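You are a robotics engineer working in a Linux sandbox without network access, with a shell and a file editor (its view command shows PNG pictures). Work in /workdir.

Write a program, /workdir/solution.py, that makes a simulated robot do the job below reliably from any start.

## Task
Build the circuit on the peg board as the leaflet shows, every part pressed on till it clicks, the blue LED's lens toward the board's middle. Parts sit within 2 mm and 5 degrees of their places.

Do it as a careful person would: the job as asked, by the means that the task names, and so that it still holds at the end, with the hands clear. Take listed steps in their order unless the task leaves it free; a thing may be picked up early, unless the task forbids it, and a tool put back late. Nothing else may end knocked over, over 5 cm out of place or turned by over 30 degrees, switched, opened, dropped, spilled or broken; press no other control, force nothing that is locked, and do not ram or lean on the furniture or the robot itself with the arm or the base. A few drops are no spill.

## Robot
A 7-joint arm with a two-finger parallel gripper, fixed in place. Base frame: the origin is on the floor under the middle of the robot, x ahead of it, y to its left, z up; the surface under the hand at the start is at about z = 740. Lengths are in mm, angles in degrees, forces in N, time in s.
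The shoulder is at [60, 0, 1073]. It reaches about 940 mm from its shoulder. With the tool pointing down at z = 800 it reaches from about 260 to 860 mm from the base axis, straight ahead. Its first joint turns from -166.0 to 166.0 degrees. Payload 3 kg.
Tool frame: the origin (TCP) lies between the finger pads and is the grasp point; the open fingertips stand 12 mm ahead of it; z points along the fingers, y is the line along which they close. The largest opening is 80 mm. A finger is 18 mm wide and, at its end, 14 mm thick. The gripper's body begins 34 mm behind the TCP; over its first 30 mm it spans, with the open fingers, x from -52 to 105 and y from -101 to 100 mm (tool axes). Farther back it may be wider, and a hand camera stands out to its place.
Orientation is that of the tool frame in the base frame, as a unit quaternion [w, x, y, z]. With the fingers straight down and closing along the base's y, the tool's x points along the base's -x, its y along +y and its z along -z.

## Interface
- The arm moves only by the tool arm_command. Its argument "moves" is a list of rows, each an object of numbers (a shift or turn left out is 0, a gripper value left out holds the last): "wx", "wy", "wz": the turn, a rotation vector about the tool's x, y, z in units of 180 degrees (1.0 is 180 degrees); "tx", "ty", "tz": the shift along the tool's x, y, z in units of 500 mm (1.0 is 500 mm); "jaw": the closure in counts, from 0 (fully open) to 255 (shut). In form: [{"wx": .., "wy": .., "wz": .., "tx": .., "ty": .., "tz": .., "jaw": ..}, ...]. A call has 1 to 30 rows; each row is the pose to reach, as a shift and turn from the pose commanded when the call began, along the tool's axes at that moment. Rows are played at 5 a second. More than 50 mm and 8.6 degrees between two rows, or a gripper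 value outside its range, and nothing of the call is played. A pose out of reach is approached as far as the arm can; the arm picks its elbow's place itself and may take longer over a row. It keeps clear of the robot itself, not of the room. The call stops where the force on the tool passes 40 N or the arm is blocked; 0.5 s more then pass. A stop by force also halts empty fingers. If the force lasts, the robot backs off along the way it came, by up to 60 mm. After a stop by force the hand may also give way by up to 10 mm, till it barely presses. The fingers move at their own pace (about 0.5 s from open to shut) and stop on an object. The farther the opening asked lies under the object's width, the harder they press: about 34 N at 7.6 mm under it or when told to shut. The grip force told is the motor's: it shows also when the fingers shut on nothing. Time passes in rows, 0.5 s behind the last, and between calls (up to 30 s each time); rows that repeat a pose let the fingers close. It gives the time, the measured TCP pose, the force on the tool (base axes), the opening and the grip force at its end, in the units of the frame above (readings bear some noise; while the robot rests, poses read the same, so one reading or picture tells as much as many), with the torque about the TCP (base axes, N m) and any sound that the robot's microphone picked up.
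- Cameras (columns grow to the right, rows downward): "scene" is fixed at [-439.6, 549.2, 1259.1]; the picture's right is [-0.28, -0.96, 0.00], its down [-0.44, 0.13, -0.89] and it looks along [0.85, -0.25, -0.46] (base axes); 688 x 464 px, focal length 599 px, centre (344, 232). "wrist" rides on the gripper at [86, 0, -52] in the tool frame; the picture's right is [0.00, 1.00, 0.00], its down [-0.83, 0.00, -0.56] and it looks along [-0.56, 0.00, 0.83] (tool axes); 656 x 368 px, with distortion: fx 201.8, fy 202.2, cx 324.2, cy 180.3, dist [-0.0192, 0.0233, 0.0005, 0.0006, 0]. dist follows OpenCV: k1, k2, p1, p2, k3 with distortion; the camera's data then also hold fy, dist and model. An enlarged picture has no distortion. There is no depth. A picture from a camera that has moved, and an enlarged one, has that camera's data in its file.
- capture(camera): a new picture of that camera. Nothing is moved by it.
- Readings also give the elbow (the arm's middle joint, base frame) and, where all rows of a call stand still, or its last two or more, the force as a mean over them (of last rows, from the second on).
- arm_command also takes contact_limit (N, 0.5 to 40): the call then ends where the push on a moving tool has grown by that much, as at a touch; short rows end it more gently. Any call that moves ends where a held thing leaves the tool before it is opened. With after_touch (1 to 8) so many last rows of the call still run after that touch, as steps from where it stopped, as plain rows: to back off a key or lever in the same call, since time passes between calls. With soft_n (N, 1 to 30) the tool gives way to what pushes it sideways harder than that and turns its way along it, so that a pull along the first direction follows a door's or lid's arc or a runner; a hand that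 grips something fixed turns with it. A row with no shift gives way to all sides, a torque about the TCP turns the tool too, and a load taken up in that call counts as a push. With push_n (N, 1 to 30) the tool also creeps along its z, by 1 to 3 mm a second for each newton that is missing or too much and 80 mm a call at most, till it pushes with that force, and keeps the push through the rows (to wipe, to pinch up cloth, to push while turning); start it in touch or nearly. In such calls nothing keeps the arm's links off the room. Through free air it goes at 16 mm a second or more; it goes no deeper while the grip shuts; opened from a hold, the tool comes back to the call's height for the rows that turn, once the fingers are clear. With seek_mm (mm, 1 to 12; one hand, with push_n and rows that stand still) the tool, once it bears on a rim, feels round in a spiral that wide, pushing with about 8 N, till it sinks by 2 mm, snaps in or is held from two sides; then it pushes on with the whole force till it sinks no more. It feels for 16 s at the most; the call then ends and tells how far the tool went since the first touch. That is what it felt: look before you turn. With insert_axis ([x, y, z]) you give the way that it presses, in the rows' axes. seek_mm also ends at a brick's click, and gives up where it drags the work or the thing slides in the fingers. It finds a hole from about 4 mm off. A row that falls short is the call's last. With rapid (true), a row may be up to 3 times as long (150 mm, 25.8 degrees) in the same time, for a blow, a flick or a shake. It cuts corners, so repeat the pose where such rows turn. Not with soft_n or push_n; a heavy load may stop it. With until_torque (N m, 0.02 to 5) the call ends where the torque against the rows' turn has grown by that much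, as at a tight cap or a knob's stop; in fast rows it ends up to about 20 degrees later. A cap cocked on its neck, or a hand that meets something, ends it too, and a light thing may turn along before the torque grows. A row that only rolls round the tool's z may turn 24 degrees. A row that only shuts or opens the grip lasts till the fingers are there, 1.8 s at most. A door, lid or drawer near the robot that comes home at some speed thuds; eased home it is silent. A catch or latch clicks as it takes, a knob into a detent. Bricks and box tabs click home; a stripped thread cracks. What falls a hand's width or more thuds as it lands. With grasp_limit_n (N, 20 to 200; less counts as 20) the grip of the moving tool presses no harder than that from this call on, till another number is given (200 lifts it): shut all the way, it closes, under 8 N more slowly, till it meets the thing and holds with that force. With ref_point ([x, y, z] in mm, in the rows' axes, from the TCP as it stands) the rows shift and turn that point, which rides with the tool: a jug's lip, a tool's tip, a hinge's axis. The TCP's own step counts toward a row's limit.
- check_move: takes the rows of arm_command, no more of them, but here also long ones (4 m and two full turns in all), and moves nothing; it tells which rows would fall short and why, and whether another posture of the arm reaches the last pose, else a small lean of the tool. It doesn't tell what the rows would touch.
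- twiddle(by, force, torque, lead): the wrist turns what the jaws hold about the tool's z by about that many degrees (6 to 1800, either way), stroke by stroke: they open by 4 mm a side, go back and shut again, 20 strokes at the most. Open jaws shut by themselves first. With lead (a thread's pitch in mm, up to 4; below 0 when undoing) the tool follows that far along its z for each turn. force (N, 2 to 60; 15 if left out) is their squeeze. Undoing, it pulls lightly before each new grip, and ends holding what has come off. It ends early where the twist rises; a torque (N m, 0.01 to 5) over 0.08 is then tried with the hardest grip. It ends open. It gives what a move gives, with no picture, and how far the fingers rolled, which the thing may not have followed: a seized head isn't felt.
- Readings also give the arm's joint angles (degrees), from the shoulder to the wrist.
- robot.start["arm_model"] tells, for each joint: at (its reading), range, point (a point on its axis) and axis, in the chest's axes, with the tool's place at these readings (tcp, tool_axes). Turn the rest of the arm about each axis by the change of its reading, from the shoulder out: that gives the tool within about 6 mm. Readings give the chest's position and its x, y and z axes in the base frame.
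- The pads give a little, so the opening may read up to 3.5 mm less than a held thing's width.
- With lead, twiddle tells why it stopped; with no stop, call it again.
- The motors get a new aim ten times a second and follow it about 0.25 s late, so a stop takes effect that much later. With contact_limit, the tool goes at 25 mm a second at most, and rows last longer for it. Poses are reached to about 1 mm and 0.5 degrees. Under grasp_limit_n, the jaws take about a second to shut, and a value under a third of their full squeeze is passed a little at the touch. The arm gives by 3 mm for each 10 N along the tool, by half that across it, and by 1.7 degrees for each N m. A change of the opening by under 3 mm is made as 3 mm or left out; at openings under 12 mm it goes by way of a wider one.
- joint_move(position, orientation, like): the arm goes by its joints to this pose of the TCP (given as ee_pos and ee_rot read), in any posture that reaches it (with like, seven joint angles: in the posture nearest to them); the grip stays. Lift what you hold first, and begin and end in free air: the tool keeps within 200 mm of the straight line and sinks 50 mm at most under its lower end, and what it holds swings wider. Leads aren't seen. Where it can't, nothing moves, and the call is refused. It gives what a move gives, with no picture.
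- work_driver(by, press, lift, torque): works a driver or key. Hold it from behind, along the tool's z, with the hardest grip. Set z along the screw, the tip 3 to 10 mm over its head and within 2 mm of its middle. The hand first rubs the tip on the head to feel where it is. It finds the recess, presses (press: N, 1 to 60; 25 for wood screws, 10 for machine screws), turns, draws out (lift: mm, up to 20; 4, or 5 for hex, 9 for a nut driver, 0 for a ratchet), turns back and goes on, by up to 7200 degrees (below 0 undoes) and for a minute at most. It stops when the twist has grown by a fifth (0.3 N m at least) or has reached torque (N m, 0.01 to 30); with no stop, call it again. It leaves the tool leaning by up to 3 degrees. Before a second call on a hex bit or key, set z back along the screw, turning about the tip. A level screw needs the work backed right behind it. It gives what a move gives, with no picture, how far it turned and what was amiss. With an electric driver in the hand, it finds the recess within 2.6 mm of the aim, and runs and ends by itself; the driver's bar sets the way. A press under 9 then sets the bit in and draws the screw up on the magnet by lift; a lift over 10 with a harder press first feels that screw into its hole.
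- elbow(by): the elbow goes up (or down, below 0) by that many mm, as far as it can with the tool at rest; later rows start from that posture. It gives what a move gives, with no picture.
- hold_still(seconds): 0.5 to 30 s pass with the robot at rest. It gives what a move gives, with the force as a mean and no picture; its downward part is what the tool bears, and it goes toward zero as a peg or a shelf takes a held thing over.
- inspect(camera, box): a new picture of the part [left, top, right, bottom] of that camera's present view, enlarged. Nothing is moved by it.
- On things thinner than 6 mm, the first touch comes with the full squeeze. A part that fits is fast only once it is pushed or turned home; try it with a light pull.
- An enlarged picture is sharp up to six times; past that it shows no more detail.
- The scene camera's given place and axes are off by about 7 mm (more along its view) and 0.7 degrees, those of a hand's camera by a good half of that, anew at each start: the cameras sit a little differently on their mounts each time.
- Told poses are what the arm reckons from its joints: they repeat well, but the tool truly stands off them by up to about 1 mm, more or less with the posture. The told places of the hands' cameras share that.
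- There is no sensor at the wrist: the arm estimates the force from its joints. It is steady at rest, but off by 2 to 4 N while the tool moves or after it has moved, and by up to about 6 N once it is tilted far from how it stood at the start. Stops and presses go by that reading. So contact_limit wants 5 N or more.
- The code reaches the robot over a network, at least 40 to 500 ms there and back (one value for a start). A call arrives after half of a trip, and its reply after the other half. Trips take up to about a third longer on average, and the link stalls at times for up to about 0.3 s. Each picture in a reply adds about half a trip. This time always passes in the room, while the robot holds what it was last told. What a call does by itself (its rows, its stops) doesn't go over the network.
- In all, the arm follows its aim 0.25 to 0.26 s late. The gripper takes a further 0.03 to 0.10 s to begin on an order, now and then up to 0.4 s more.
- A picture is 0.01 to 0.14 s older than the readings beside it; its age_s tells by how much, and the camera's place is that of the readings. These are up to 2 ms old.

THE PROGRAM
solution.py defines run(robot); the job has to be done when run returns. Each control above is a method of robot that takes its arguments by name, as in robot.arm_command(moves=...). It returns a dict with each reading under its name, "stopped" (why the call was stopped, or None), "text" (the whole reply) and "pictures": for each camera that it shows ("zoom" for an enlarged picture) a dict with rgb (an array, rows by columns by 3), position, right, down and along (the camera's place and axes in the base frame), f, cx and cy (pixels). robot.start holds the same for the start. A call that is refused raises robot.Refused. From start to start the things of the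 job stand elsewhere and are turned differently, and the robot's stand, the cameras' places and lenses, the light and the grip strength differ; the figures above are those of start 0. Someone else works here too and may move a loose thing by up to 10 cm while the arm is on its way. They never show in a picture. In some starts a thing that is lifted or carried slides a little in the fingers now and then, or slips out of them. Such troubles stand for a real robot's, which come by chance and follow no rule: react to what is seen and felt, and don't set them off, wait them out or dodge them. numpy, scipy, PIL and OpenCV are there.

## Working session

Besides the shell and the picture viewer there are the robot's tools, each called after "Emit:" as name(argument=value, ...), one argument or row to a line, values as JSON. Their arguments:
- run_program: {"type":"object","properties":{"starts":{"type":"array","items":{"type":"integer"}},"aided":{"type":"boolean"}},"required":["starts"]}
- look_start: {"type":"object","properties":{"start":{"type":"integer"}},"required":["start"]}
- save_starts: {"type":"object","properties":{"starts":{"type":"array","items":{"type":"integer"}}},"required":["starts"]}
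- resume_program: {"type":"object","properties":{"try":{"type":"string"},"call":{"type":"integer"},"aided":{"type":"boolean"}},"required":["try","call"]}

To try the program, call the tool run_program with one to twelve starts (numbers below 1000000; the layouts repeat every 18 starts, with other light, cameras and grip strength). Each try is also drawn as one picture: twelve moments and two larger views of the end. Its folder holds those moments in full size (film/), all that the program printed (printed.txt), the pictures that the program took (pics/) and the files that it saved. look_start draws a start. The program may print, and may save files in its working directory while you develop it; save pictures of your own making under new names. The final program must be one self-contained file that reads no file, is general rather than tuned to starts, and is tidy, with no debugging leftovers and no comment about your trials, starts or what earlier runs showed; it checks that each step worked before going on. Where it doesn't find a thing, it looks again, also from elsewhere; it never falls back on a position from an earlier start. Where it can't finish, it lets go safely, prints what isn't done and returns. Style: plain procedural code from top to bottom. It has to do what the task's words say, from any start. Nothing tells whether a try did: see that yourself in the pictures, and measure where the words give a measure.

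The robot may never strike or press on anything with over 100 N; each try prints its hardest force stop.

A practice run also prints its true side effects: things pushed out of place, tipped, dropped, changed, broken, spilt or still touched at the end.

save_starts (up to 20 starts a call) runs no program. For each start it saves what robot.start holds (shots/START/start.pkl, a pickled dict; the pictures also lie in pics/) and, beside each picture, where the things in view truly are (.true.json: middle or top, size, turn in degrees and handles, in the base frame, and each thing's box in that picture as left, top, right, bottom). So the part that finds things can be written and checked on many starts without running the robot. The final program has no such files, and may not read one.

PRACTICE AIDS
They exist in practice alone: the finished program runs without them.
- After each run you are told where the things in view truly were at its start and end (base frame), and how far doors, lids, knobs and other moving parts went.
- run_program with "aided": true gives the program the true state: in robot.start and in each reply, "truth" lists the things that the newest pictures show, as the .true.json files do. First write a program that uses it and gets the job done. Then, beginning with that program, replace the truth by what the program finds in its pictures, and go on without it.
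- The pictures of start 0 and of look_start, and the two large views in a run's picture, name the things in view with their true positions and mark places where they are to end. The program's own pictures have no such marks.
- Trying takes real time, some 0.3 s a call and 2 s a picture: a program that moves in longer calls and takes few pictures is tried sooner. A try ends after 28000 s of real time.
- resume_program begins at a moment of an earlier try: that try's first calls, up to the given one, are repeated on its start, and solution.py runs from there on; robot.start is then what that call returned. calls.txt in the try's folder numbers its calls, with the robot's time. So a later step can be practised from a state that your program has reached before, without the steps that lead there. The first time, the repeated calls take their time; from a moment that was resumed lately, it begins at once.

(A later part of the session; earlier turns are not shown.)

```bash
cd /workdir; cat > odd.py <<'E'
import sys,re
for run in sys.argv[1:]:
    print('#####',run); txt=open(f'runs/{run}/log.txt').read()
    blocks=re.split(r'\n(?=\d+ == )',txt); last=None
    for b in blocks:
        L=[l for l in b.split('\n') if l]
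        normal='== direct' in L[0] and not re.search('fail|not placed|travel|follow|slid\?|stock',b) and b.count('in hand')==1
        if normal: continue
        if 'no plan' in L[0]:
            t=' '.join(l.split(' ',1)[1] for l in L)
            if t==last: print('  same'); continue
            last=t
        keep=[l for l in L if not re.search(r' board 0\.[6-9]| board 1\.0| gripped |truth|set down True| hover (0\.[7-9]|1\.0)',l)]
        print(' | '.join(re.sub(r'\s+',' ',l if i==0 else l.split(' ',1)[1]).replace('[ ','[').replace(' ]',']') for i,l in enumerate(keep))[:700])
E
python odd.py 015_start1 015_start2 015_start4 015_start6 015_start9 015_start15
```

```text
##### 015_start1
104 stock 20 of 20 clutter 0 lacking {}
316 == transfer two-stud link U2-V2 [389. 458. 755.] tilt 10 [0. 1. 0.] [0. 0. -2.1] 22.0 cost 1.6 lean 5 | landing [501.17 424.89 754.44] tilt 0 lean 0
559 == direct LED V5-T5 [531. -149. 755.] 0.0 31.2 |  in hand 0.95 [0.67 0.17 -1.53] [8.95 0.09 0.16] | not placed 21.2 None [483. 61. 822.] | landing [483.96 -193.1 754.44] tilt 0 lean 0
626 == transfer two-stud link Q2-R2 [584. 280. 752.] tilt 12 [0. 1. 0.] [6. 0. -2.1] 22.0 cost 1.7 lean 0 | landing [574.25 371.49 754.46] tilt 0 lean 12
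683 == transfer two-stud link T2-U2 [414. 391. 753.] tilt 10 [0. 1. 0.] [0. 0. -2.1] 22.0 cost 3.5 lean 0 | hover 0.69 [2. -1.18 -0.33] [2] | landing [440.39 399.24 754.44] tilt 0 lean 0
742 == transfer lamp T7-V7 [597. -171. 757.] tilt 107 [1. 0. 0.] [0. 0. 12.] 20.4 cost 15.8 lean 44 | hover 0.58 [0.54 -0.33 0.04] [3] | descent failed stopped in row 3: the force on the tool changed by as much as was asked; the commanded pose now lies on the row's line, as far along as the tool got [6.45 0.4 -7.69 -0.1 0.03 0.13] [6.45 0.4 -7.69 -0.1 0.03 0.13] | stock 4 of 4 clutter 0 lacking {}
765 == transfer lamp T7-V7 [597. -170. 758.] tilt 105 [1. 0. 0.] [0. 0. 9.] 20.4 cost 14.5 lean 44 | descent failed stopped in row 2: the force on the tool changed by as much as was asked; the commanded pose now lies on the row's line, as far along as the tool got [7.31 -0.05 -8.51 0.16 -0.09 -0.19] [7.31 -0.05 -8.51 0.16 -0.09 -0.19] | stock 4 of 4 clutter 0 lacking {}
789 == transfer lamp T7-V7 [597. -170. 758.] tilt 105 [1. 0. 0.] [0. 0. 12.] 20.4 cost 15.3 lean 44 | descent failed stopped in row 3: the force on the tool changed by as much as was asked; the commanded pose now lies on the row's line, as far along as the tool got [6.28 0.6 -7.33 0.16 0.09 0.02] [6.28 0.6 -7.33 0.16 0.09 0.02] | stock 4 of 4 clutter 0 lacking {}
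812 == transfer lamp T7-V7 [597. -170. 758.] tilt 105 [1. 0. 0.] [0. 0. 9.] 20.4 cost 16.2 lean 44 | descent failed stopped in row 2: the force on the tool changed by as much as was asked; the commanded pose now lies on the row's line, as far along as the tool got [6.68 -0.12 -7.81 0.11 -0.22 0.14] [6.68 -0.12 -7.81 0.11 -0.22 0.14] | stock 4 of 4 clutter 0 lacking {}
836 == transfer lamp T7-V7 [597. -170. 758.] tilt 105 [1. 0. 0.] [0. 0. 9.] 20.4 cost 15.5 lean 44 | descent failed stopped in row 3: the force on the tool changed by as much as was asked; the commanded pose now lies on the row's line, as far along as the tool got [7.46 -0.29 -8.41 -0.02 0.13 -0.39] [7.46 -0.29 -8.41 -0.02 0.13 -0.39] | stock 4 of 4 clutter 0 lacking {}
##### 015_start2
96 stock 20 of 20 clutter 0 lacking {'switch': -1, 'motor': 1}
297 == transfer three-stud link R9-T9 [151. 562. 754.] tilt 7 [0. 1. 0.] [0. 0. -2.1] 17.5 cost 3.0 lean 3 | hover 0.64 [-0.14 -0.11 0.1] [1] | landing [155.83 572.59 754.71] tilt 0 lean 1
380 == direct switch P2-P4 [742. 316. 749.] 0.0 26.7 | hover 0.57 [0.16 0.11 0.1] [2] |  slid? 0.5 0.51 |  in hand 0.5 [0.12 0.03 -0.09] [-0.79 -0.11 0.03] [3] | not placed 21.3 None [459. 399. 823.] | landing [493.76 329.98 748.71] tilt 0 lean 0
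659 == transfer two-stud link T2-U2 [337. 662. 752.] tilt 11 [0. 1. 0.] [6. 0. -2.1] 22.0 cost 1.8 lean 1 | landing [239.81 689.57 755.6] tilt 3 lean 8
716 == transfer lamp T7-V7 [607. 391. 756.] tilt 116 [1. 0. 0.] [0. 0. 12.] 20.4 cost 31.7 lean 0 | landing [616.41 281.33 761.89] tilt 116 lean 0
736 == transfer lamp T7-V7 [616. 278. 758.] tilt 104 [1. 0. 0.] [0. 0. 12.] 20.4 cost 10.4 lean 34 | descent failed stopped in row 2: the force on the tool changed by as much as was asked; the commanded pose now lies on the row's line, as far along as the tool got [-5.99 0.03 -9.54 -0.1 -0.23 0.01] [-5.99 0.03 -9.54 -0.1 -0.23 0.01] | stock 3 of 3 clutter 0 lacking {}
764 == transfer lamp T7-V7 [616. 278. 758.] tilt 104 [1. 0. 0.] [0. 0. 12.] 20.4 cost 12.5 lean 34 | descent failed stopped in row 3: the force on the tool changed by as much as was asked; the commanded pose now lies on the row's line, as far along as the tool got [-6.41 0.28 -9.91 0.09 0.4 0.05] [-6.41 0.28 -9.91 0.09 0.4 0.05] | stock 3 of 3 clutter 0 lacking {}
792 == transfer lamp T7-V7 [616. 278. 758.] tilt 104 [1. 0. 0.] [0. 0. 9.] 20.4 cost 13.1 lean 34 | descent failed stopped in row 3: the force on the tool changed by as much as was asked; the commanded pose now lies on the row's line, as far along as the tool got [-6.86 0.43 -9.93 -0.03 -0.24 -0.2] [-6.86 0.43 -9.93 -0.03 -0.24 -0.2] | stock 3 of 3 clutter 0 lacking {}
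822 == transfer lamp T7-V7 [616. 278. 757.] tilt 104 [1. 0. 0.] [0. 0. 12.] 20.4 cost 12.0 lean 34 | descent failed stopped in row 3: the force on the tool changed by as much as was asked; the commanded pose now lies on the row's line, as far along as the tool got [-6.24 -0.28 -9.98 0.31 0.33 0.26] [-6.24 -0.28 -9.98 0.31 0.33 0.26] | stock 3 of 3 clutter 0 lacking {}
848 == transfer lamp T7-V7 [616. 278. 758.] tilt 104 [1. 0. 0.] [0. 0. 12.] 20.4 cost 12.5 lean 34 | descent failed stopped in row 3: the force on the tool changed by as much as was asked; the commanded pose now lies on the row's line, as far along as the tool got [-5.42 0.23 -7.88 -0.03 -0.29 0.08] [-5.42 0.23 -7.88 -0.03 -0.29 0.08] | stock 3 of 3 clutter 0 lacking {}
##### 015_start4
107 stock 21 of 20 clutter 0 lacking {'two-stud link': -2, 'three-stud link': 1}
292 == direct three-stud link R7-T7 [106. 640. 755.] 0.0 22.0 | hover 0.0 [0. 0. -0.] [2] | not placed None None [107. 640. 789.] | stock 14 of 14 clutter 0 lacking {}
629 == transfer resistor T9-V9 [440. 188. 752.] tilt 5 [0. 1. 0.] [-13. 0. -2.1] 31.2 cost 2.9 lean 2 | landing [343.68 265.15 748.54] tilt 0 lean 5
684 == transfer lamp T7-V7 [644. 383. 756.] tilt 116 [1. 0. 0.] [0. 0. 12.] 20.4 cost 31.8 lean 0 | landing [625.56 291.11 761.78] tilt 116 lean 0
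708 == transfer lamp T7-V7 [624. 287. 758.] tilt 104 [1. 0. 0.] [0. 0. 9.] 20.4 cost 12.7 lean 50 | descent failed stopped in row 3: the force on the tool changed by as much as was asked; the commanded pose now lies on the row's line, as far along as the tool got [6.78 -0.78 -6.32 0.02 -0.13 -0.04] [6.78 -0.78 -6.32 0.02 -0.13 -0.04] | stock 4 of 4 clutter 0 lacking {}
732 == transfer lamp T7-V7 [624. 287. 758.] tilt 104 [1. 0. 0.] [0. 0. 9.] 20.4 cost 13.0 lean 50 | hover 0.64 [-0.31 0.07 0.01] [4] | descent failed stopped in row 3: the force on the tool changed by as much as was asked; the commanded pose now lies on the row's line, as far along as the tool got [6.6 -0.2 -6.59 -0.04 -0.03 0.28] [6.6 -0.2 -6.59 -0.04 -0.03 0.28] | stock 4 of 4 clutter 0 lacking {}
753 == transfer lamp T7-V7 [625. 287. 758.] tilt 104 [1. 0. 0.] [0. 0. 12.] 20.4 cost 13.3 lean 50 | hover 0.69 [0.33 0. 0.03] [5] | descent failed stopped in row 3: the force on the tool changed by as much as was asked; the commanded pose now lies on the row's line, as far along as the tool got [4.69 0.31 -4.53 0.05 -0.03 -0.1] [4.69 0.31 -4.53 0.05 -0.03 -0.1] | stock 4 of 4 clutter 0 lacking {}
777 == transfer lamp T7-V7 [625. 286. 758.] tilt 104 [1. 0. 0.] [0. 0. 9.] 20.4 cost 12.9 lean 50 | hover 0.69 [0.36 0.07 0.01] [6] | descent failed stopped in row 3: the force on the tool changed by as much as was asked; the commanded pose now lies on the row's line, as far along as the tool got [5.44 -0.36 -6.4 0.07 -0.12 -0.04] [5.44 -0.36 -6.4 0.07 -0.12 -0.04] | stock 4 of 4 clutter 0 lacking {}
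801 == transfer lamp T7-V7 [625. 286. 758.] tilt 104 [1. 0. 0.] [0. 0. 12.] 20.4 cost 13.8 lean 50 | hover 0.64 [0.61 0.09 0.01] [7] | landing [625.56 291.11 756.23] tilt 15 lean 39
868 == transfer motor P9-R9 [770. 224. 759.] tilt 92 [1. 0. 0.] [0. 0. 17.] 28.8 cost 28.1 lean 11 | landing [625.56 291.11 764.04] tilt 92 lean 11
894 == transfer motor P9-R9 [623. 287. 759.] tilt 90 [1. 0. 0.] [0. 0. 17.] 28.8 cost 7.2 lean 50 | hover 0.66 [-0.02 0. 0.] [8] | landing [625.56 291.11 754.9] tilt 0 lean 40
##### 015_start6
84 stock 10 of 20 clutter 1 lacking {'switch': 1, 'fuse': 1, 'resistor': 3, 'LED': 1, 'lamp': 1, 'motor': 1, 'capacitor': 2}
404 == transfer two-stud link T2-U2 [298. 591. 749.] tilt 33 [1. 0. 0.] [0. 0. -2.1] 51.2 cost 5.1 lean 0 | landing [225.79 639.81 753.8] tilt 0 lean 34
472 == no plan ['switch P2-P4', 'fuse V2-V4', 'resistor P5-R5', 'resistor P7-R7', 'resistor T9-V9', 'LED V5-T5', 'lamp T7-V7', 'motor P9-R9'] | board 0.58 [-0.07 -0.28 0.34 0.04 0. -0.01] [2] | stock 0 of 10 clutter 1 lacking {'switch': 1, 'fuse': 1, 'resistor': 3, 'LED': 1, 'lamp': 1, 'motor': 1, 'capacitor': 2}
500 == no plan ['switch P2-P4', 'fuse V2-V4', 'resistor P5-R5', 'resistor P7-R7', 'resistor T9-V9', 'LED V5-T5', 'lamp T7-V7', 'motor P9-R9'] | board 0.59 [0.07 -0.06 0.33 0.05 0. -0.01] [3] | stock 0 of 10 clutter 1 lacking {'switch': 1, 'fuse': 1, 'resistor': 3, 'LED': 1, 'lamp': 1, 'motor': 1, 'capacitor': 2}
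524 == no plan ['switch P2-P4', 'fuse V2-V4', 'resistor P5-R5', 'resistor P7-R7', 'resistor T9-V9', 'LED V5-T5', 'lamp T7-V7', 'motor P9-R9'] | board 0.58 [-0.21 0.18 0.32 0.04 0. 0.01] [4] | stock 0 of 10 clutter 1 lacking {'switch': 1, 'fuse': 1, 'resistor': 3, 'LED': 1, 'lamp': 1, 'motor': 1, 'capacitor': 2}
548 == no plan ['switch P2-P4', 'fuse V2-V4', 'resistor P5-R5', 'resistor P7-R7', 'resistor T9-V9', 'LED V5-T5', 'lamp T7-V7', 'motor P9-R9'] | board 0.58 [0.29 -0.23 0.32 0.05 0.01 -0.] [5] | stock 0 of 10 clutter 1 lacking {'switch': 1, 'fuse': 1, 'resistor': 3, 'LED': 1, 'lamp': 1, 'motor': 1, 'capacitor': 2}
571 == no plan ['switch P2-P4', 'fuse V2-V4', 'resistor P5-R5', 'resistor P7-R7', 'resistor T9-V9', 'LED V5-T5', 'lamp T7-V7', 'motor P9-R9'] | board 0.59 [-0.13 0.28 0.34 0.05 0. 0.01] [6] | stock 0 of 10 clutter 1 lacking {'switch': 1, 'fuse': 1, 'resistor': 3, 'LED': 1, 'lamp': 1, 'motor': 1, 'capacitor': 2}
##### 015_start9
111 stock 21 of 20 clutter 1 lacking {'six-stud link': 1, 'three-stud link': -2}
239 == direct three-stud link R7-T7 [262. 648. 754.] 0.0 22.0 |  slid? 0.63 0.99 |  in hand 0.99 [1.09 -0.13 -0.78] [-0.2 5.5 0.08] | not placed 11.8 None [302. 390. 822.] | landing [116.82 612.76 753.81] tilt 0 lean 0 | stock 16 of 16 clutter 0 lacking {}
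398 == transfer battery T2-R2 [212. 846. 748.] tilt 8 [1. 0. 0.] [0. 29. 5.] 67.8 cost 3.3 lean 20 | landing [-57.51 688.42 747.81] tilt 0 lean 28
429 == direct battery T2-R2 [-57. 688. 748.] 0.0 67.8 | hover 0.54 [0.57 1.56 0.41] [1] | travel stopped in row 7: the held thing left the tool; the commande [151.75 615.93 822.42] for [416.14 514.51 821.96] from [-82.27 705.08 821.96] 0 [103.63 263.53 -0.19 -0.14 0.53 -52.84] | not placed 0.0 None [152. 616. 822.] | stock 13 of 13 clutter 0 lacking {}
783 == transfer two-stud link T2-U2 [326. 688. 750.] tilt 38 [1. 0. 0.] [0. 0. -2.1] 51.2 cost 5.7 lean 7 | landing [204.91 688.96 753.81] tilt 0 lean 38
859 == transfer lamp T7-V7 [631. 392. 756.] tilt 115 [1. 0. 0.] [0. 0. 12.] 20.4 cost 31.9 lean 9 | landing [537.02 261.38 761.23] tilt 115 lean 9
885 == transfer lamp T7-V7 [534. 261. 758.] tilt 104 [1. 0. 0.] [0. 0. 12.] 20.4 cost 11.8 lean 34 | descent failed stopped in row 3: the force on the tool changed by as much as was asked; the commanded pose now lies on the row's line, as far along as the tool got [-6.22 -0.05 -9.4 -0.32 0.01 -0.08] [-6.22 -0.05 -9.4 -0.32 0.01 -0.08] | stock 4 of 4 clutter 0 lacking {}
910 == transfer lamp T7-V7 [534. 261. 758.] tilt 104 [1. 0. 0.] [0. 0. 12.] 20.4 cost 11.8 lean 34 | descent failed stopped in row 2: the force on the tool changed by as much as was asked; the commanded pose now lies on the row's line, as far along as the tool got [-6.9 -0.22 -9.97 0.17 -0.12 -0.07] [-6.9 -0.22 -9.97 0.17 -0.12 -0.07] | stock 4 of 4 clutter 0 lacking {}
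934 == transfer lamp T7-V7 [534. 261. 757.] tilt 104 [1. 0. 0.] [0. 0. 12.] 20.4 cost 12.5 lean 34 | descent failed stopped in row 2: the force on the tool changed by as much as was asked; the commanded pose now lies on the row's line, as far along as the tool got [-6.3 -0.38 -9.22 0.06 -0.07 0.19] [-6.3 -0.38 -9.22 0.06 -0.07 0.19] | stock 4 of 4 clutter 0 lacking {}
959 == transfer lamp T7-V7 [535. 261. 758.] tilt 104 [1. 0. 0.] [0. 0. 12.] 20.4 cost 13.2 lean 27 | landing [528.26 247.99 754.82] tilt 21 lean 56 | travel stopped in row 14: the arm was blocked (forearm on something [522.73 246.87 801.05] for [525.64 250.22 782.09] from [547.78 249.67 821.96] 0 [15.73 4.43 -10.58 0.4 0.52 0.8] | set down False stopped in row 14: the arm was blocked (forearm on 13.8 | stock 4 of 4 clutter 0 lacking {}
1038 == transfer motor P9-R9 [738. 273. 758.] tilt 108 [1. 0. 0.] [0. 0. 12.] 28.8 cost 29.5 lean 1 | landing [559.66 208.32 763.36] tilt 108 lean 1 | travel stopped in row 3: the held thing left the tool; the commande [659.03 256.93 822.1] for [564.07 222.48 776.72] from [742.6 287.03 821.96] 0 [-60.99 -79.73 -46.74 0.08 0.06 0.04] | set down False stopped in row 3: the held thing left the tool; th 0.0 | stock 3 of 3 clutter 0 lacking {}
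1082 == transfer motor P9-R9 [765. 252. 755.] tilt 100 [1. 0. 0.] [0. 0. 17.] 28.8 cost 28.9 lean 3 | landing [559.66 208.32 760.58] tilt 100 lean 3
1112 == transfer motor P9-R9 [558. 207. 760.] tilt 92 [1. 0. 0.] [0. 0. 17.] 28.8 cost 6.9 lean 34 | hover 0.59 [-1.09 0.12 0.06] [3] | landing [546.27 217.08 754.08] tilt 0 lean 58
1186 == direct capacitor R5-R7 [641. 247. 754.] 0.0 31.2 |  in hand 0.88 [0.48 -2.55 -0.8] [-3.92 -0.03 0.04] |  slid? 0.75 1.0 |  in hand 1.0 [0.71 0.01 -1.36] [-3.85 0.08 0.03] | press 10.3 snap None [0.6 1.5 33.6] 1.5
1238 == transfer capacitor T7-T9 [662. 347. 751.] tilt 6 [0. 1. 0.] [0. 0. -2.1] 31.2 cost 2.3 lean 1 | descent failed None [0.16 0.99 -0.37 0.02 0.15 0.02] [0.4 3.74 -1.1 0.02 0.15 0.02] | lift failed None 21.4 | stock 1 of 1 clutter 0 lacking {}
##### 015_start15
93 stock 20 of 20 clutter 0 lacking {}
382 == direct switch P2-P4 [644. 167. 754.] 0.0 31.2 |  in hand 0.96 [0.14 0.34 -1.61] [8.45 0.08 0.02] | not placed 21.4 None [476. 395. 822.] | landing [458.85 288.06 748.61] tilt 0 lean 0
526 == transfer fuse V2-V4 [551. 69. 752.] tilt 5 [0. 1. 0.] [0. 0. -2.1] 31.2 cost 2.4 lean 0 | landing [573.28 121.13 754.61] tilt 0 lean 5
577 == transfer resistor P7-R7 [484. 159. 753.] tilt 7 [0. 1. 0.] [0. 0. -2.1] 31.2 cost 2.9 lean 0 | landing [573.28 121.13 754.61] tilt 0 lean 4
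630 == transfer resistor T9-V9 [692. 335. 751.] tilt 19 [0. 1. 0.] [24. 0. -2.1] 26.7 cost 9.3 lean 19 | landing [599.53 261.81 754.61] tilt 0 lean 5
716 == transfer motor P9-R9 [765. 215. 759.] tilt 92 [1. 0. 0.] [0. 0. 17.] 28.8 cost 6.8 lean 34 | landing [599.53 261.81 754.61] tilt 0 lean 58/workdir/odd.py:7: SyntaxWarning: invalid escape sequence '\?'
  normal='== direct' in L[0] and not re.search('fail|not placed|travel|follow|slid\?|stock',b) and b.count('in hand')==1
```

```bash
cd /workdir && ls && wc -l src/*.py && cat mk.sh && cat dev.py
```

```text
an1.py
an2.py
an3.py
an4.py
an5.py
an6.py
an7.py
base.py
cal0.pkl
data.py
dev.py
exp1.py
exp12.py
exp2.py
exp3.py
lib.py
mk.sh
mod0.py
odd.py
pics
runs
rv.py
sheet.py
shots
solution.py
src
start0
t1.py
t10.py
t11.py
t12.py
t13.py
t14.py
t15.py
t16.py
t17.py
t18.py
t2.py
t3.py
t4.py
t5.py
t6.py
t7.py
t8.py
t9.py
view
vis.py
   66 src/a_geom.py
  106 src/b_shapes.py
  130 src/c_arm.py
  161 src/d_pics.py
  128 src/e_board.py
  136 src/f_table.py
   51 src/g_travel.py
   87 src/h_parts.py
  147 src/i_find.py
  132 src/j_plan.py
  170 src/k_act.py
   81 src/y_job.py
 1395 total
#!/bin/bash
# ./mk.sh: lib.py + solution.py with logging; ./mk.sh final: the clean program
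cd /workdir
cat src/[a-y]*.py dev.py > lib.py
if [ "$1" = final ]; then cat src/[a-y]*.py | grep -v '#dbg$' > solution.py; elif [ "$1" = dev ]; then cp lib.py solution.py; elif [ -n "$1" ]; then cat lib.py $1 > solution.py; fi
true


import pickle as _pickle, time as _time
np.set_printoptions(precision=2, suppress=True, linewidth=200)
def pack(v):
    d = dict(vars(v)); d['image'] = cv2.imencode('.png', v.image[..., :3].astype(np.uint8))[1]; d['clear'] = np.packbits(v.clear > .5)
    return {k: d[k] for k in ('told', 'pose', 'f', 'image', 'centre', 'clear', 'tool', 'opening') if k in d}
def unpack(d):
    v = SimpleNamespace(**d); rgb = cv2.imdecode(v.image, 1); h, w = rgb.shape[:2]
    v.image = np.dstack([rgb, np.zeros((h, w))]).astype(np.float32); v.clear = np.unpackbits(v.clear)[:h*w].reshape(h, w).astype(np.float32); return v
def dump(name, obj): _pickle.dump(obj, open(name + '.pkl', 'wb'))
def bgr(v): return v.image[..., 2::-1].clip(0, 255).astype(np.uint8).copy()
def overlay(v, model, T, im=None, col=(0, 255, 0), up=1):
    im = cv2.resize(bgr(v), None, fx=up, fy=up, interpolation=cv2.INTER_CUBIC) if im is None else im
    e = model.edges; eye = (inv(T) @ v.pose)[:3, 3]
    f = np.einsum("nij,nj->ni", e["faces"], eye - e["at"]); e = e[f.prod(1) < 0]
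    e = e[~crossings(model.solids, e['at'], eye)[0]]
    for p in pixels(v, e['at'], T):
        if np.abs(p).max() < 3000: cv2.circle(im, tuple(int(round(16*((x+.5)*up-.5))) for x in p), 12, col, -1, cv2.LINE_AA, 4)
    return im
_LOG = dict(n=0, t0=_time.time())
def note(*a, pic=None):
    txt = ' '.join(str(np.round(x, 2)) if isinstance(x, (np.ndarray, list)) and np.asarray(x).dtype.kind == 'f' else str(x) for x in a)
    if pic is not None:
        _LOG['n'] += 1; txt += f" [{_LOG['n']}]"
        cv2.imwrite(f"o{_LOG['n']:03d}.jpg", overlay(*pic))
    with open('log.txt', 'a') as f: f.write(f"{_time.time() - _LOG['t0']:.0f} {txt}\n")
_look = look
def look(job, points, zoom=6.0, past_load=True):
    v = _look(job, points, zoom, past_load); _LOG['k'] = _LOG.get('k', 0) + 1
    st = {k: getattr(job, k) for k in ('board', 'correction', 'table', 'plan', 'leaflet', 'grounds', 'white', 'clutter', 'tall') if hasattr(job, k)}
    st['loose'] = [(p.kind.name, p.pose) for p in job.loose]; st['done'] = [p.name for p in job.done]
    dump(f"v{_LOG['k']:03d}", dict(view=pack(v), state=st, n=_LOG['n'], time=job.reading['time']))
    return v
```

```bash
cd /workdir && cat src/a_geom.py src/b_shapes.py src/c_arm.py
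```

```text
"""Builds the press-stud circuit of the leaflet on the peg board.

The hand camera is calibrated on the board. Then the parts are fetched level by level: each is
measured where it lies, laid flat first if it cannot be taken as it is, measured again in the
fingers over its place, seated, pressed till it snaps, and checked. Lengths are in mm, angles in
degrees, poses are 4 x 4 matrices in the robot's base frame.
"""
from itertools import product
from types import SimpleNamespace

import cv2
import numpy as np
from numpy.linalg import inv, norm
from scipy.optimize import least_squares
from scipy.spatial import ConvexHull
from scipy.spatial.transform import Rotation

# ---------------------------------------------------------------- poses


def pose(position=(0, 0, 0), rotation=None):
    T = np.eye(4)
    T[:3, 3] = position
    if rotation is not None:
        T[:3, :3] = rotation
    return T


def step(v):
    """Pose from a shift and a rotation vector."""
    return pose(v[:3], cv2.Rodrigues(np.radians(np.array(v[3:6], float)))[0])


def unstep(T):
    return np.r_[T[:3, 3], Rotation.from_matrix(T[:3, :3]).as_rotvec(degrees=True)]


def turn(axis, angle):
    return step(np.r_[0, 0, 0, angle * np.eye(3)["xyz".index(axis)]])


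def lift(height):
    return pose((0, 0, height))


def apply(T, points):
    return np.asarray(points, float) @ T[:3, :3].T + T[:3, 3]


def unit(v):
    return v / (norm(v, axis=-1, keepdims=True) + 1e-9)


def heading(v):
    return float(np.degrees(np.arctan2(v[1], v[0])))


def angle_between(a, b):
    return float(np.degrees(np.arctan2(norm(np.cross(a, b)), np.dot(a, b))))


def tilt_of(T):
    return angle_between(T[:3, 2], (0, 0, 1))


DOWN = turn("y", 180)


# ---------------------------------------------------------------- shapes
# A solid is convex. An edge sample lies between two faces and shows where just one of them faces
# the camera; its tint weighs the picture's channels so that the inner side reads higher.

EDGE = np.dtype([("at", float, 3), ("along", float, 3), ("out", float, 3), ("faces", float, (2, 3)),
                 ("tint", float, 4), ("width", float)])
RED, GREEN, BLUE, THING = np.eye(4)
LIGHT = (RED + GREEN + BLUE) / 3


def rectangle(hx, hy, x=0.0, y=0.0):
    return np.array([(hx, -hy), (hx, hy), (-hx, hy), (-hx, -hy)]) + np.array((x, y), float)


def octagon(hx, hy, cut, x=0.0, y=0.0):
    half = np.array([(hx, cut - hy), (hx, hy - cut), (hx - cut, hy), (cut - hx, hy)])
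    return np.vstack([half, -half]) + np.array((x, y), float)


def circle(r, x=0.0, y=0.0, sides=16):
    angles = np.arange(sides) * 2 * np.pi / sides
    return np.stack([x + r * np.cos(angles), y + r * np.sin(angles)], 1)


def prism(outline, *heights):
    return np.vstack([np.c_[outline, np.full(len(outline), z)] for z in heights])


def spaced(a, b, gap):
    count = max(1, round(norm(b - a) / gap))
    return a + np.outer((np.arange(count) + 0.5) / count, b - a)


def marks(outline, z, tint, width=0.0, gap=2.0):
    """Samples along a printed outline (anticlockwise) or stroke; width makes it a drawn line."""
    corners = prism(np.asarray(outline, float), z)
    pairs = zip(corners, np.roll(corners, -1, 0)) if len(corners) > 2 else [corners]
    return np.array([(at, unit(b - a), np.cross(unit(b - a), (0, 0, 1)), ((0, 0, 1), (0, 0, -1)), tint, width)
                     for a, b in pairs for at in spaced(a, b, gap)], EDGE)


def solid(*corners):
    """The convex hull of the corners, with samples along its edges."""
    hull = ConvexHull(np.vstack(corners))
    gap, rows = max(3.0, np.ptp(hull.points, axis=0).max() / 50), []
    for i, j in ((i, j) for i, row in enumerate(hull.neighbors) for j in row if i < j):
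        faces = hull.equations[[i, j], :3]
        if faces[0] @ faces[1] < 0.999:
            a, b = hull.points[np.intersect1d(hull.simplices[i], hull.simplices[j])]
            rows += [(at, unit(b - a), unit(faces.sum(0)), faces, THING, 0) for at in spaced(a, b, gap)]
    edges, corners = np.array(rows, EDGE), hull.points[hull.vertices]
    return SimpleNamespace(corners=corners, points=np.vstack([corners, edges["at"]]), edges=edges,
                           planes=np.unique(hull.equations.round(4), axis=0))


def placed(T, solids):
    back = inv(T)
    return [SimpleNamespace(corners=apply(T, s.corners), points=apply(T, s.points), planes=s.planes @ back)
            for s in solids]


def crossings(solids, points, eye):
    """Whether the solids lie before, and behind, each point as seen from the eye."""
    planes = np.vstack([s.planes for s in solids])
    firsts = np.cumsum([0] + [len(s.planes) for s in solids[:-1]])
    height = points @ planes[:, :3].T + planes[:, 3] + 0.1
    rate = (eye - points) @ planes[:, :3].T + 1e-9
    enter = np.maximum.reduceat(np.where(rate < 0, -height / rate, -np.inf), firsts, 1)
    leave = np.minimum.reduceat(np.where(rate > 0, -height / rate, np.inf), firsts, 1)
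    return ((enter < leave) & (leave > 0) & (enter < 1)).any(1), ((enter < leave) & (enter < 0)).any(1)


def outside(s, points):
    """How far the points lie outside a solid; below zero inside it."""
    return (np.atleast_2d(points) @ s.planes[:, :3].T + s.planes[:, 3]).max(1)


def clearance(these, those, enough=10.0):
    """The least distance between two sets of solids, as far as it is under enough."""
    low, high = np.array([s.corners.min(0) for s in those]), np.array([s.corners.max(0) for s in those])
    for s in these:
        for k in np.flatnonzero(((low < s.corners.max(0) + enough) & (high > s.corners.min(0) - enough)).all(1)):
            enough = min(enough, outside(those[k], s.points).min(), outside(s, those[k].points).min())
            if enough < 0:
                return enough
    return enough


# ---------------------------------------------------------------- the hand

MOUNT = pose((86.2, 0, -52.4)) @ turn("y", -34.2) @ turn("z", 90)
FINGER = [solid(prism(rectangle(8.2, 7, 0, 7), 12), prism(rectangle(9, 7.5, 0, 7.5), -7)),
          solid(prism(rectangle(9, 3.8, 0, 11.2), -6), prism(rectangle(10.5, 6.3, 0, 20.3), -23)),
          solid(prism(rectangle(10.5, 7.8, 0, 18.8), -22, -35))]
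BODY = [solid(prism(rectangle(22, 101), -34, -107)),
        solid(prism(rectangle(53, 45), -45, -107)),
        solid(prism(rectangle(33, 32, 63), -48), prism(rectangle(39, 32, 69), -67, -107)),
        solid(prism(circle(46), -107), prism(circle(62), -170, -270))]
STRAIGHTEST_ELBOW = 33.0


def fingers(T, opening):
    finger = pose((0, opening / 2, 0))
    return placed(T @ finger, FINGER) + placed(T @ turn("z", 180) @ finger, FINGER)


# ---------------------------------------------------------------- the arm


def told_pose(reading):
    w, x, y, z = reading["ee_rot"]
    return pose(reading["ee_pos"], Rotation.from_quat([x, y, z, w]).as_matrix())


def tool_pose(job):
    """Where the tool is, in the frame that the hand camera measures in."""
    return pose(-job.shift) @ told_pose(job.reading)


def azimuth(job, point):
    return heading(np.asarray(point)[:2] - job.shoulder[:2])


def radius(job, point):
    return float(norm(np.asarray(point)[:2] - job.shoulder[:2]))


def lean_and_twist(job, T):
    """A tool orientation as a lean from straight down, and a twist within the wrist's range."""
    axis = np.cross((0, 0, -1), T[:3, 2])
    lean = axis / max(norm(axis), 1e-9) * angle_between((0, 0, -1), T[:3, 2])
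    upright = inv(step(np.r_[0, 0, 0, lean])) @ T @ DOWN
    facing = azimuth(job, T[:3, 3])
    return lean, facing + (heading(upright[:3, 0]) - facing + 135) % 360 - 135


def line(job, A, B, stride=45.0):
    """Poses from A (left out) to B, spaced as the arm's rows may be."""
    (lean_a, twist_a), (lean_b, twist_b) = lean_and_twist(job, A), lean_and_twist(job, B)
    turned = norm(lean_b - lean_a) + abs(twist_b - twist_a)
    count = max(1, int(np.ceil(max(norm(B[:3, 3] - A[:3, 3]) / stride, turned / min(8.0, stride)))))
    poses = []
    for f in np.arange(1, count + 1) / count:
        place = (1 - f) * A[:3, 3] + f * B[:3, 3]
        lean, twist = (1 - f) * lean_a + f * lean_b, (1 - f) * twist_a + f * twist_b
        poses.append(step(np.r_[place, lean]) @ turn("z", twist) @ DOWN)
    return poses


def aim_of(job):
    return pose(-job.shift) @ job.aim


def play(job, poses, opening=None, pressing=False, **options):
    """Runs the tool through poses. False if the arm was stopped or fell short."""
    job.heard = ""
    for first in range(0, len(poses), 21):
        chunk = [pose(job.shift) @ T for T in poses[first:first + 21]]
        rows = []
        for T in chunk:
            v = unstep(inv(job.aim) @ T) / (500, 500, 500, 180, 180, 180)
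            rows.append(dict(zip(("tx", "ty", "tz", "wx", "wy", "wz"), map(float, v))))
            if opening is not None:
                rows[-1]["jaw"] = int(np.clip(round(255 * (1 - opening / 80)), 0, 255))
        job.reading = job.robot.arm_command(moves=rows, **options)
        job.heard += str(job.reading.get("heard", ""))
        job.aim = chunk[-1]
        miss = unstep(inv(job.aim) @ told_pose(job.reading))
        job.miss = miss  #dbg
        short = not pressing and (norm(miss[:3]) > 3.5 or norm(miss[3:]) > 2)
        if job.reading["stopped"] or short:
            job.aim = told_pose(job.reading)
            return False
    return True


def move(job, T, opening=None, stride=45.0, **options):
    return play(job, line(job, aim_of(job), T, stride) + [T], opening, **options)


def settle(job, T, stride=10.0, within=0.35):
    """Moves to T and trims away the error that the joints' friction leaves."""
    goal = T
    for _ in range(4):
        if not move(job, goal, stride=stride):
            return False
        miss = T[:3, 3] - tool_pose(job)[:3, 3]
        if norm(miss[:2]) < within and abs(miss[2]) < 0.6:
            break
        goal = pose(0.8 * miss) @ goal
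    return True


def set_jaws(job, opening, **options):
    play(job, [aim_of(job)] * 3, opening, pressing=True, **options)


def arm_pose(job, joints):
    """The tool's pose at these joint angles, and each joint's axis and a point on it."""
    model = job.arm_model
    T, axes, points = pose(job.chest), [], []
    for angle, at, point, axis in zip(joints, model["at"], model["point"], model["axis"]):
        axes.append(T[:3, :3] @ axis)
        points.append(apply(T, point))
        R = cv2.Rodrigues(np.radians(angle - at) * np.array(axis))[0]
        T = T @ pose(point - R @ point, R)
    return T @ pose(model["tcp"], np.transpose(model["tool_axes"])), np.array(axes), np.array(points)


def posture(job, T):
    """The wrist's place in an elbow-up posture that reaches T with room to spare, or None."""
    low, high = np.transpose(job.arm_model["range"]) + [[4], [-4]]
    low[3] = STRAIGHTEST_ELBOW
    facing = azimuth(job, T[:3, 3])
    joints = np.clip([facing, 35, 0, 95, 0, 50, facing - lean_and_twist(job, T)[1]], low, high)
    before = np.inf
    for _ in range(40):
        now, axes, points = arm_pose(job, joints)
        spin = cv2.Rodrigues(T[:3, :3] @ now[:3, :3].T)[0].ravel()
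        error = np.r_[T[:3, 3] - now[:3, 3], 300 * spin]
        if norm(error) < 1:
            return points[5]
        if abs(before - norm(error)) < 0.01 * norm(error):
            break
        before = norm(error)
        J = np.hstack([np.cross(axes, now[:3, 3] - points), 300 * axes]).T
        push = J.T @ error
        weight = np.where(((joints <= low) & (push < 0)) | ((joints >= high) & (push > 0)), 0.0, 1.0)
        weight[2] *= 0.05
        change = np.degrees(weight * (J.T @ np.linalg.solve((J * weight) @ J.T + 100 * np.eye(6), error)))
        joints = np.clip(joints + change * min(1, 20 / (np.abs(change).max() + 1e-9)), low, high)
        if abs(joints[2]) > 25:
            break
    return None
```

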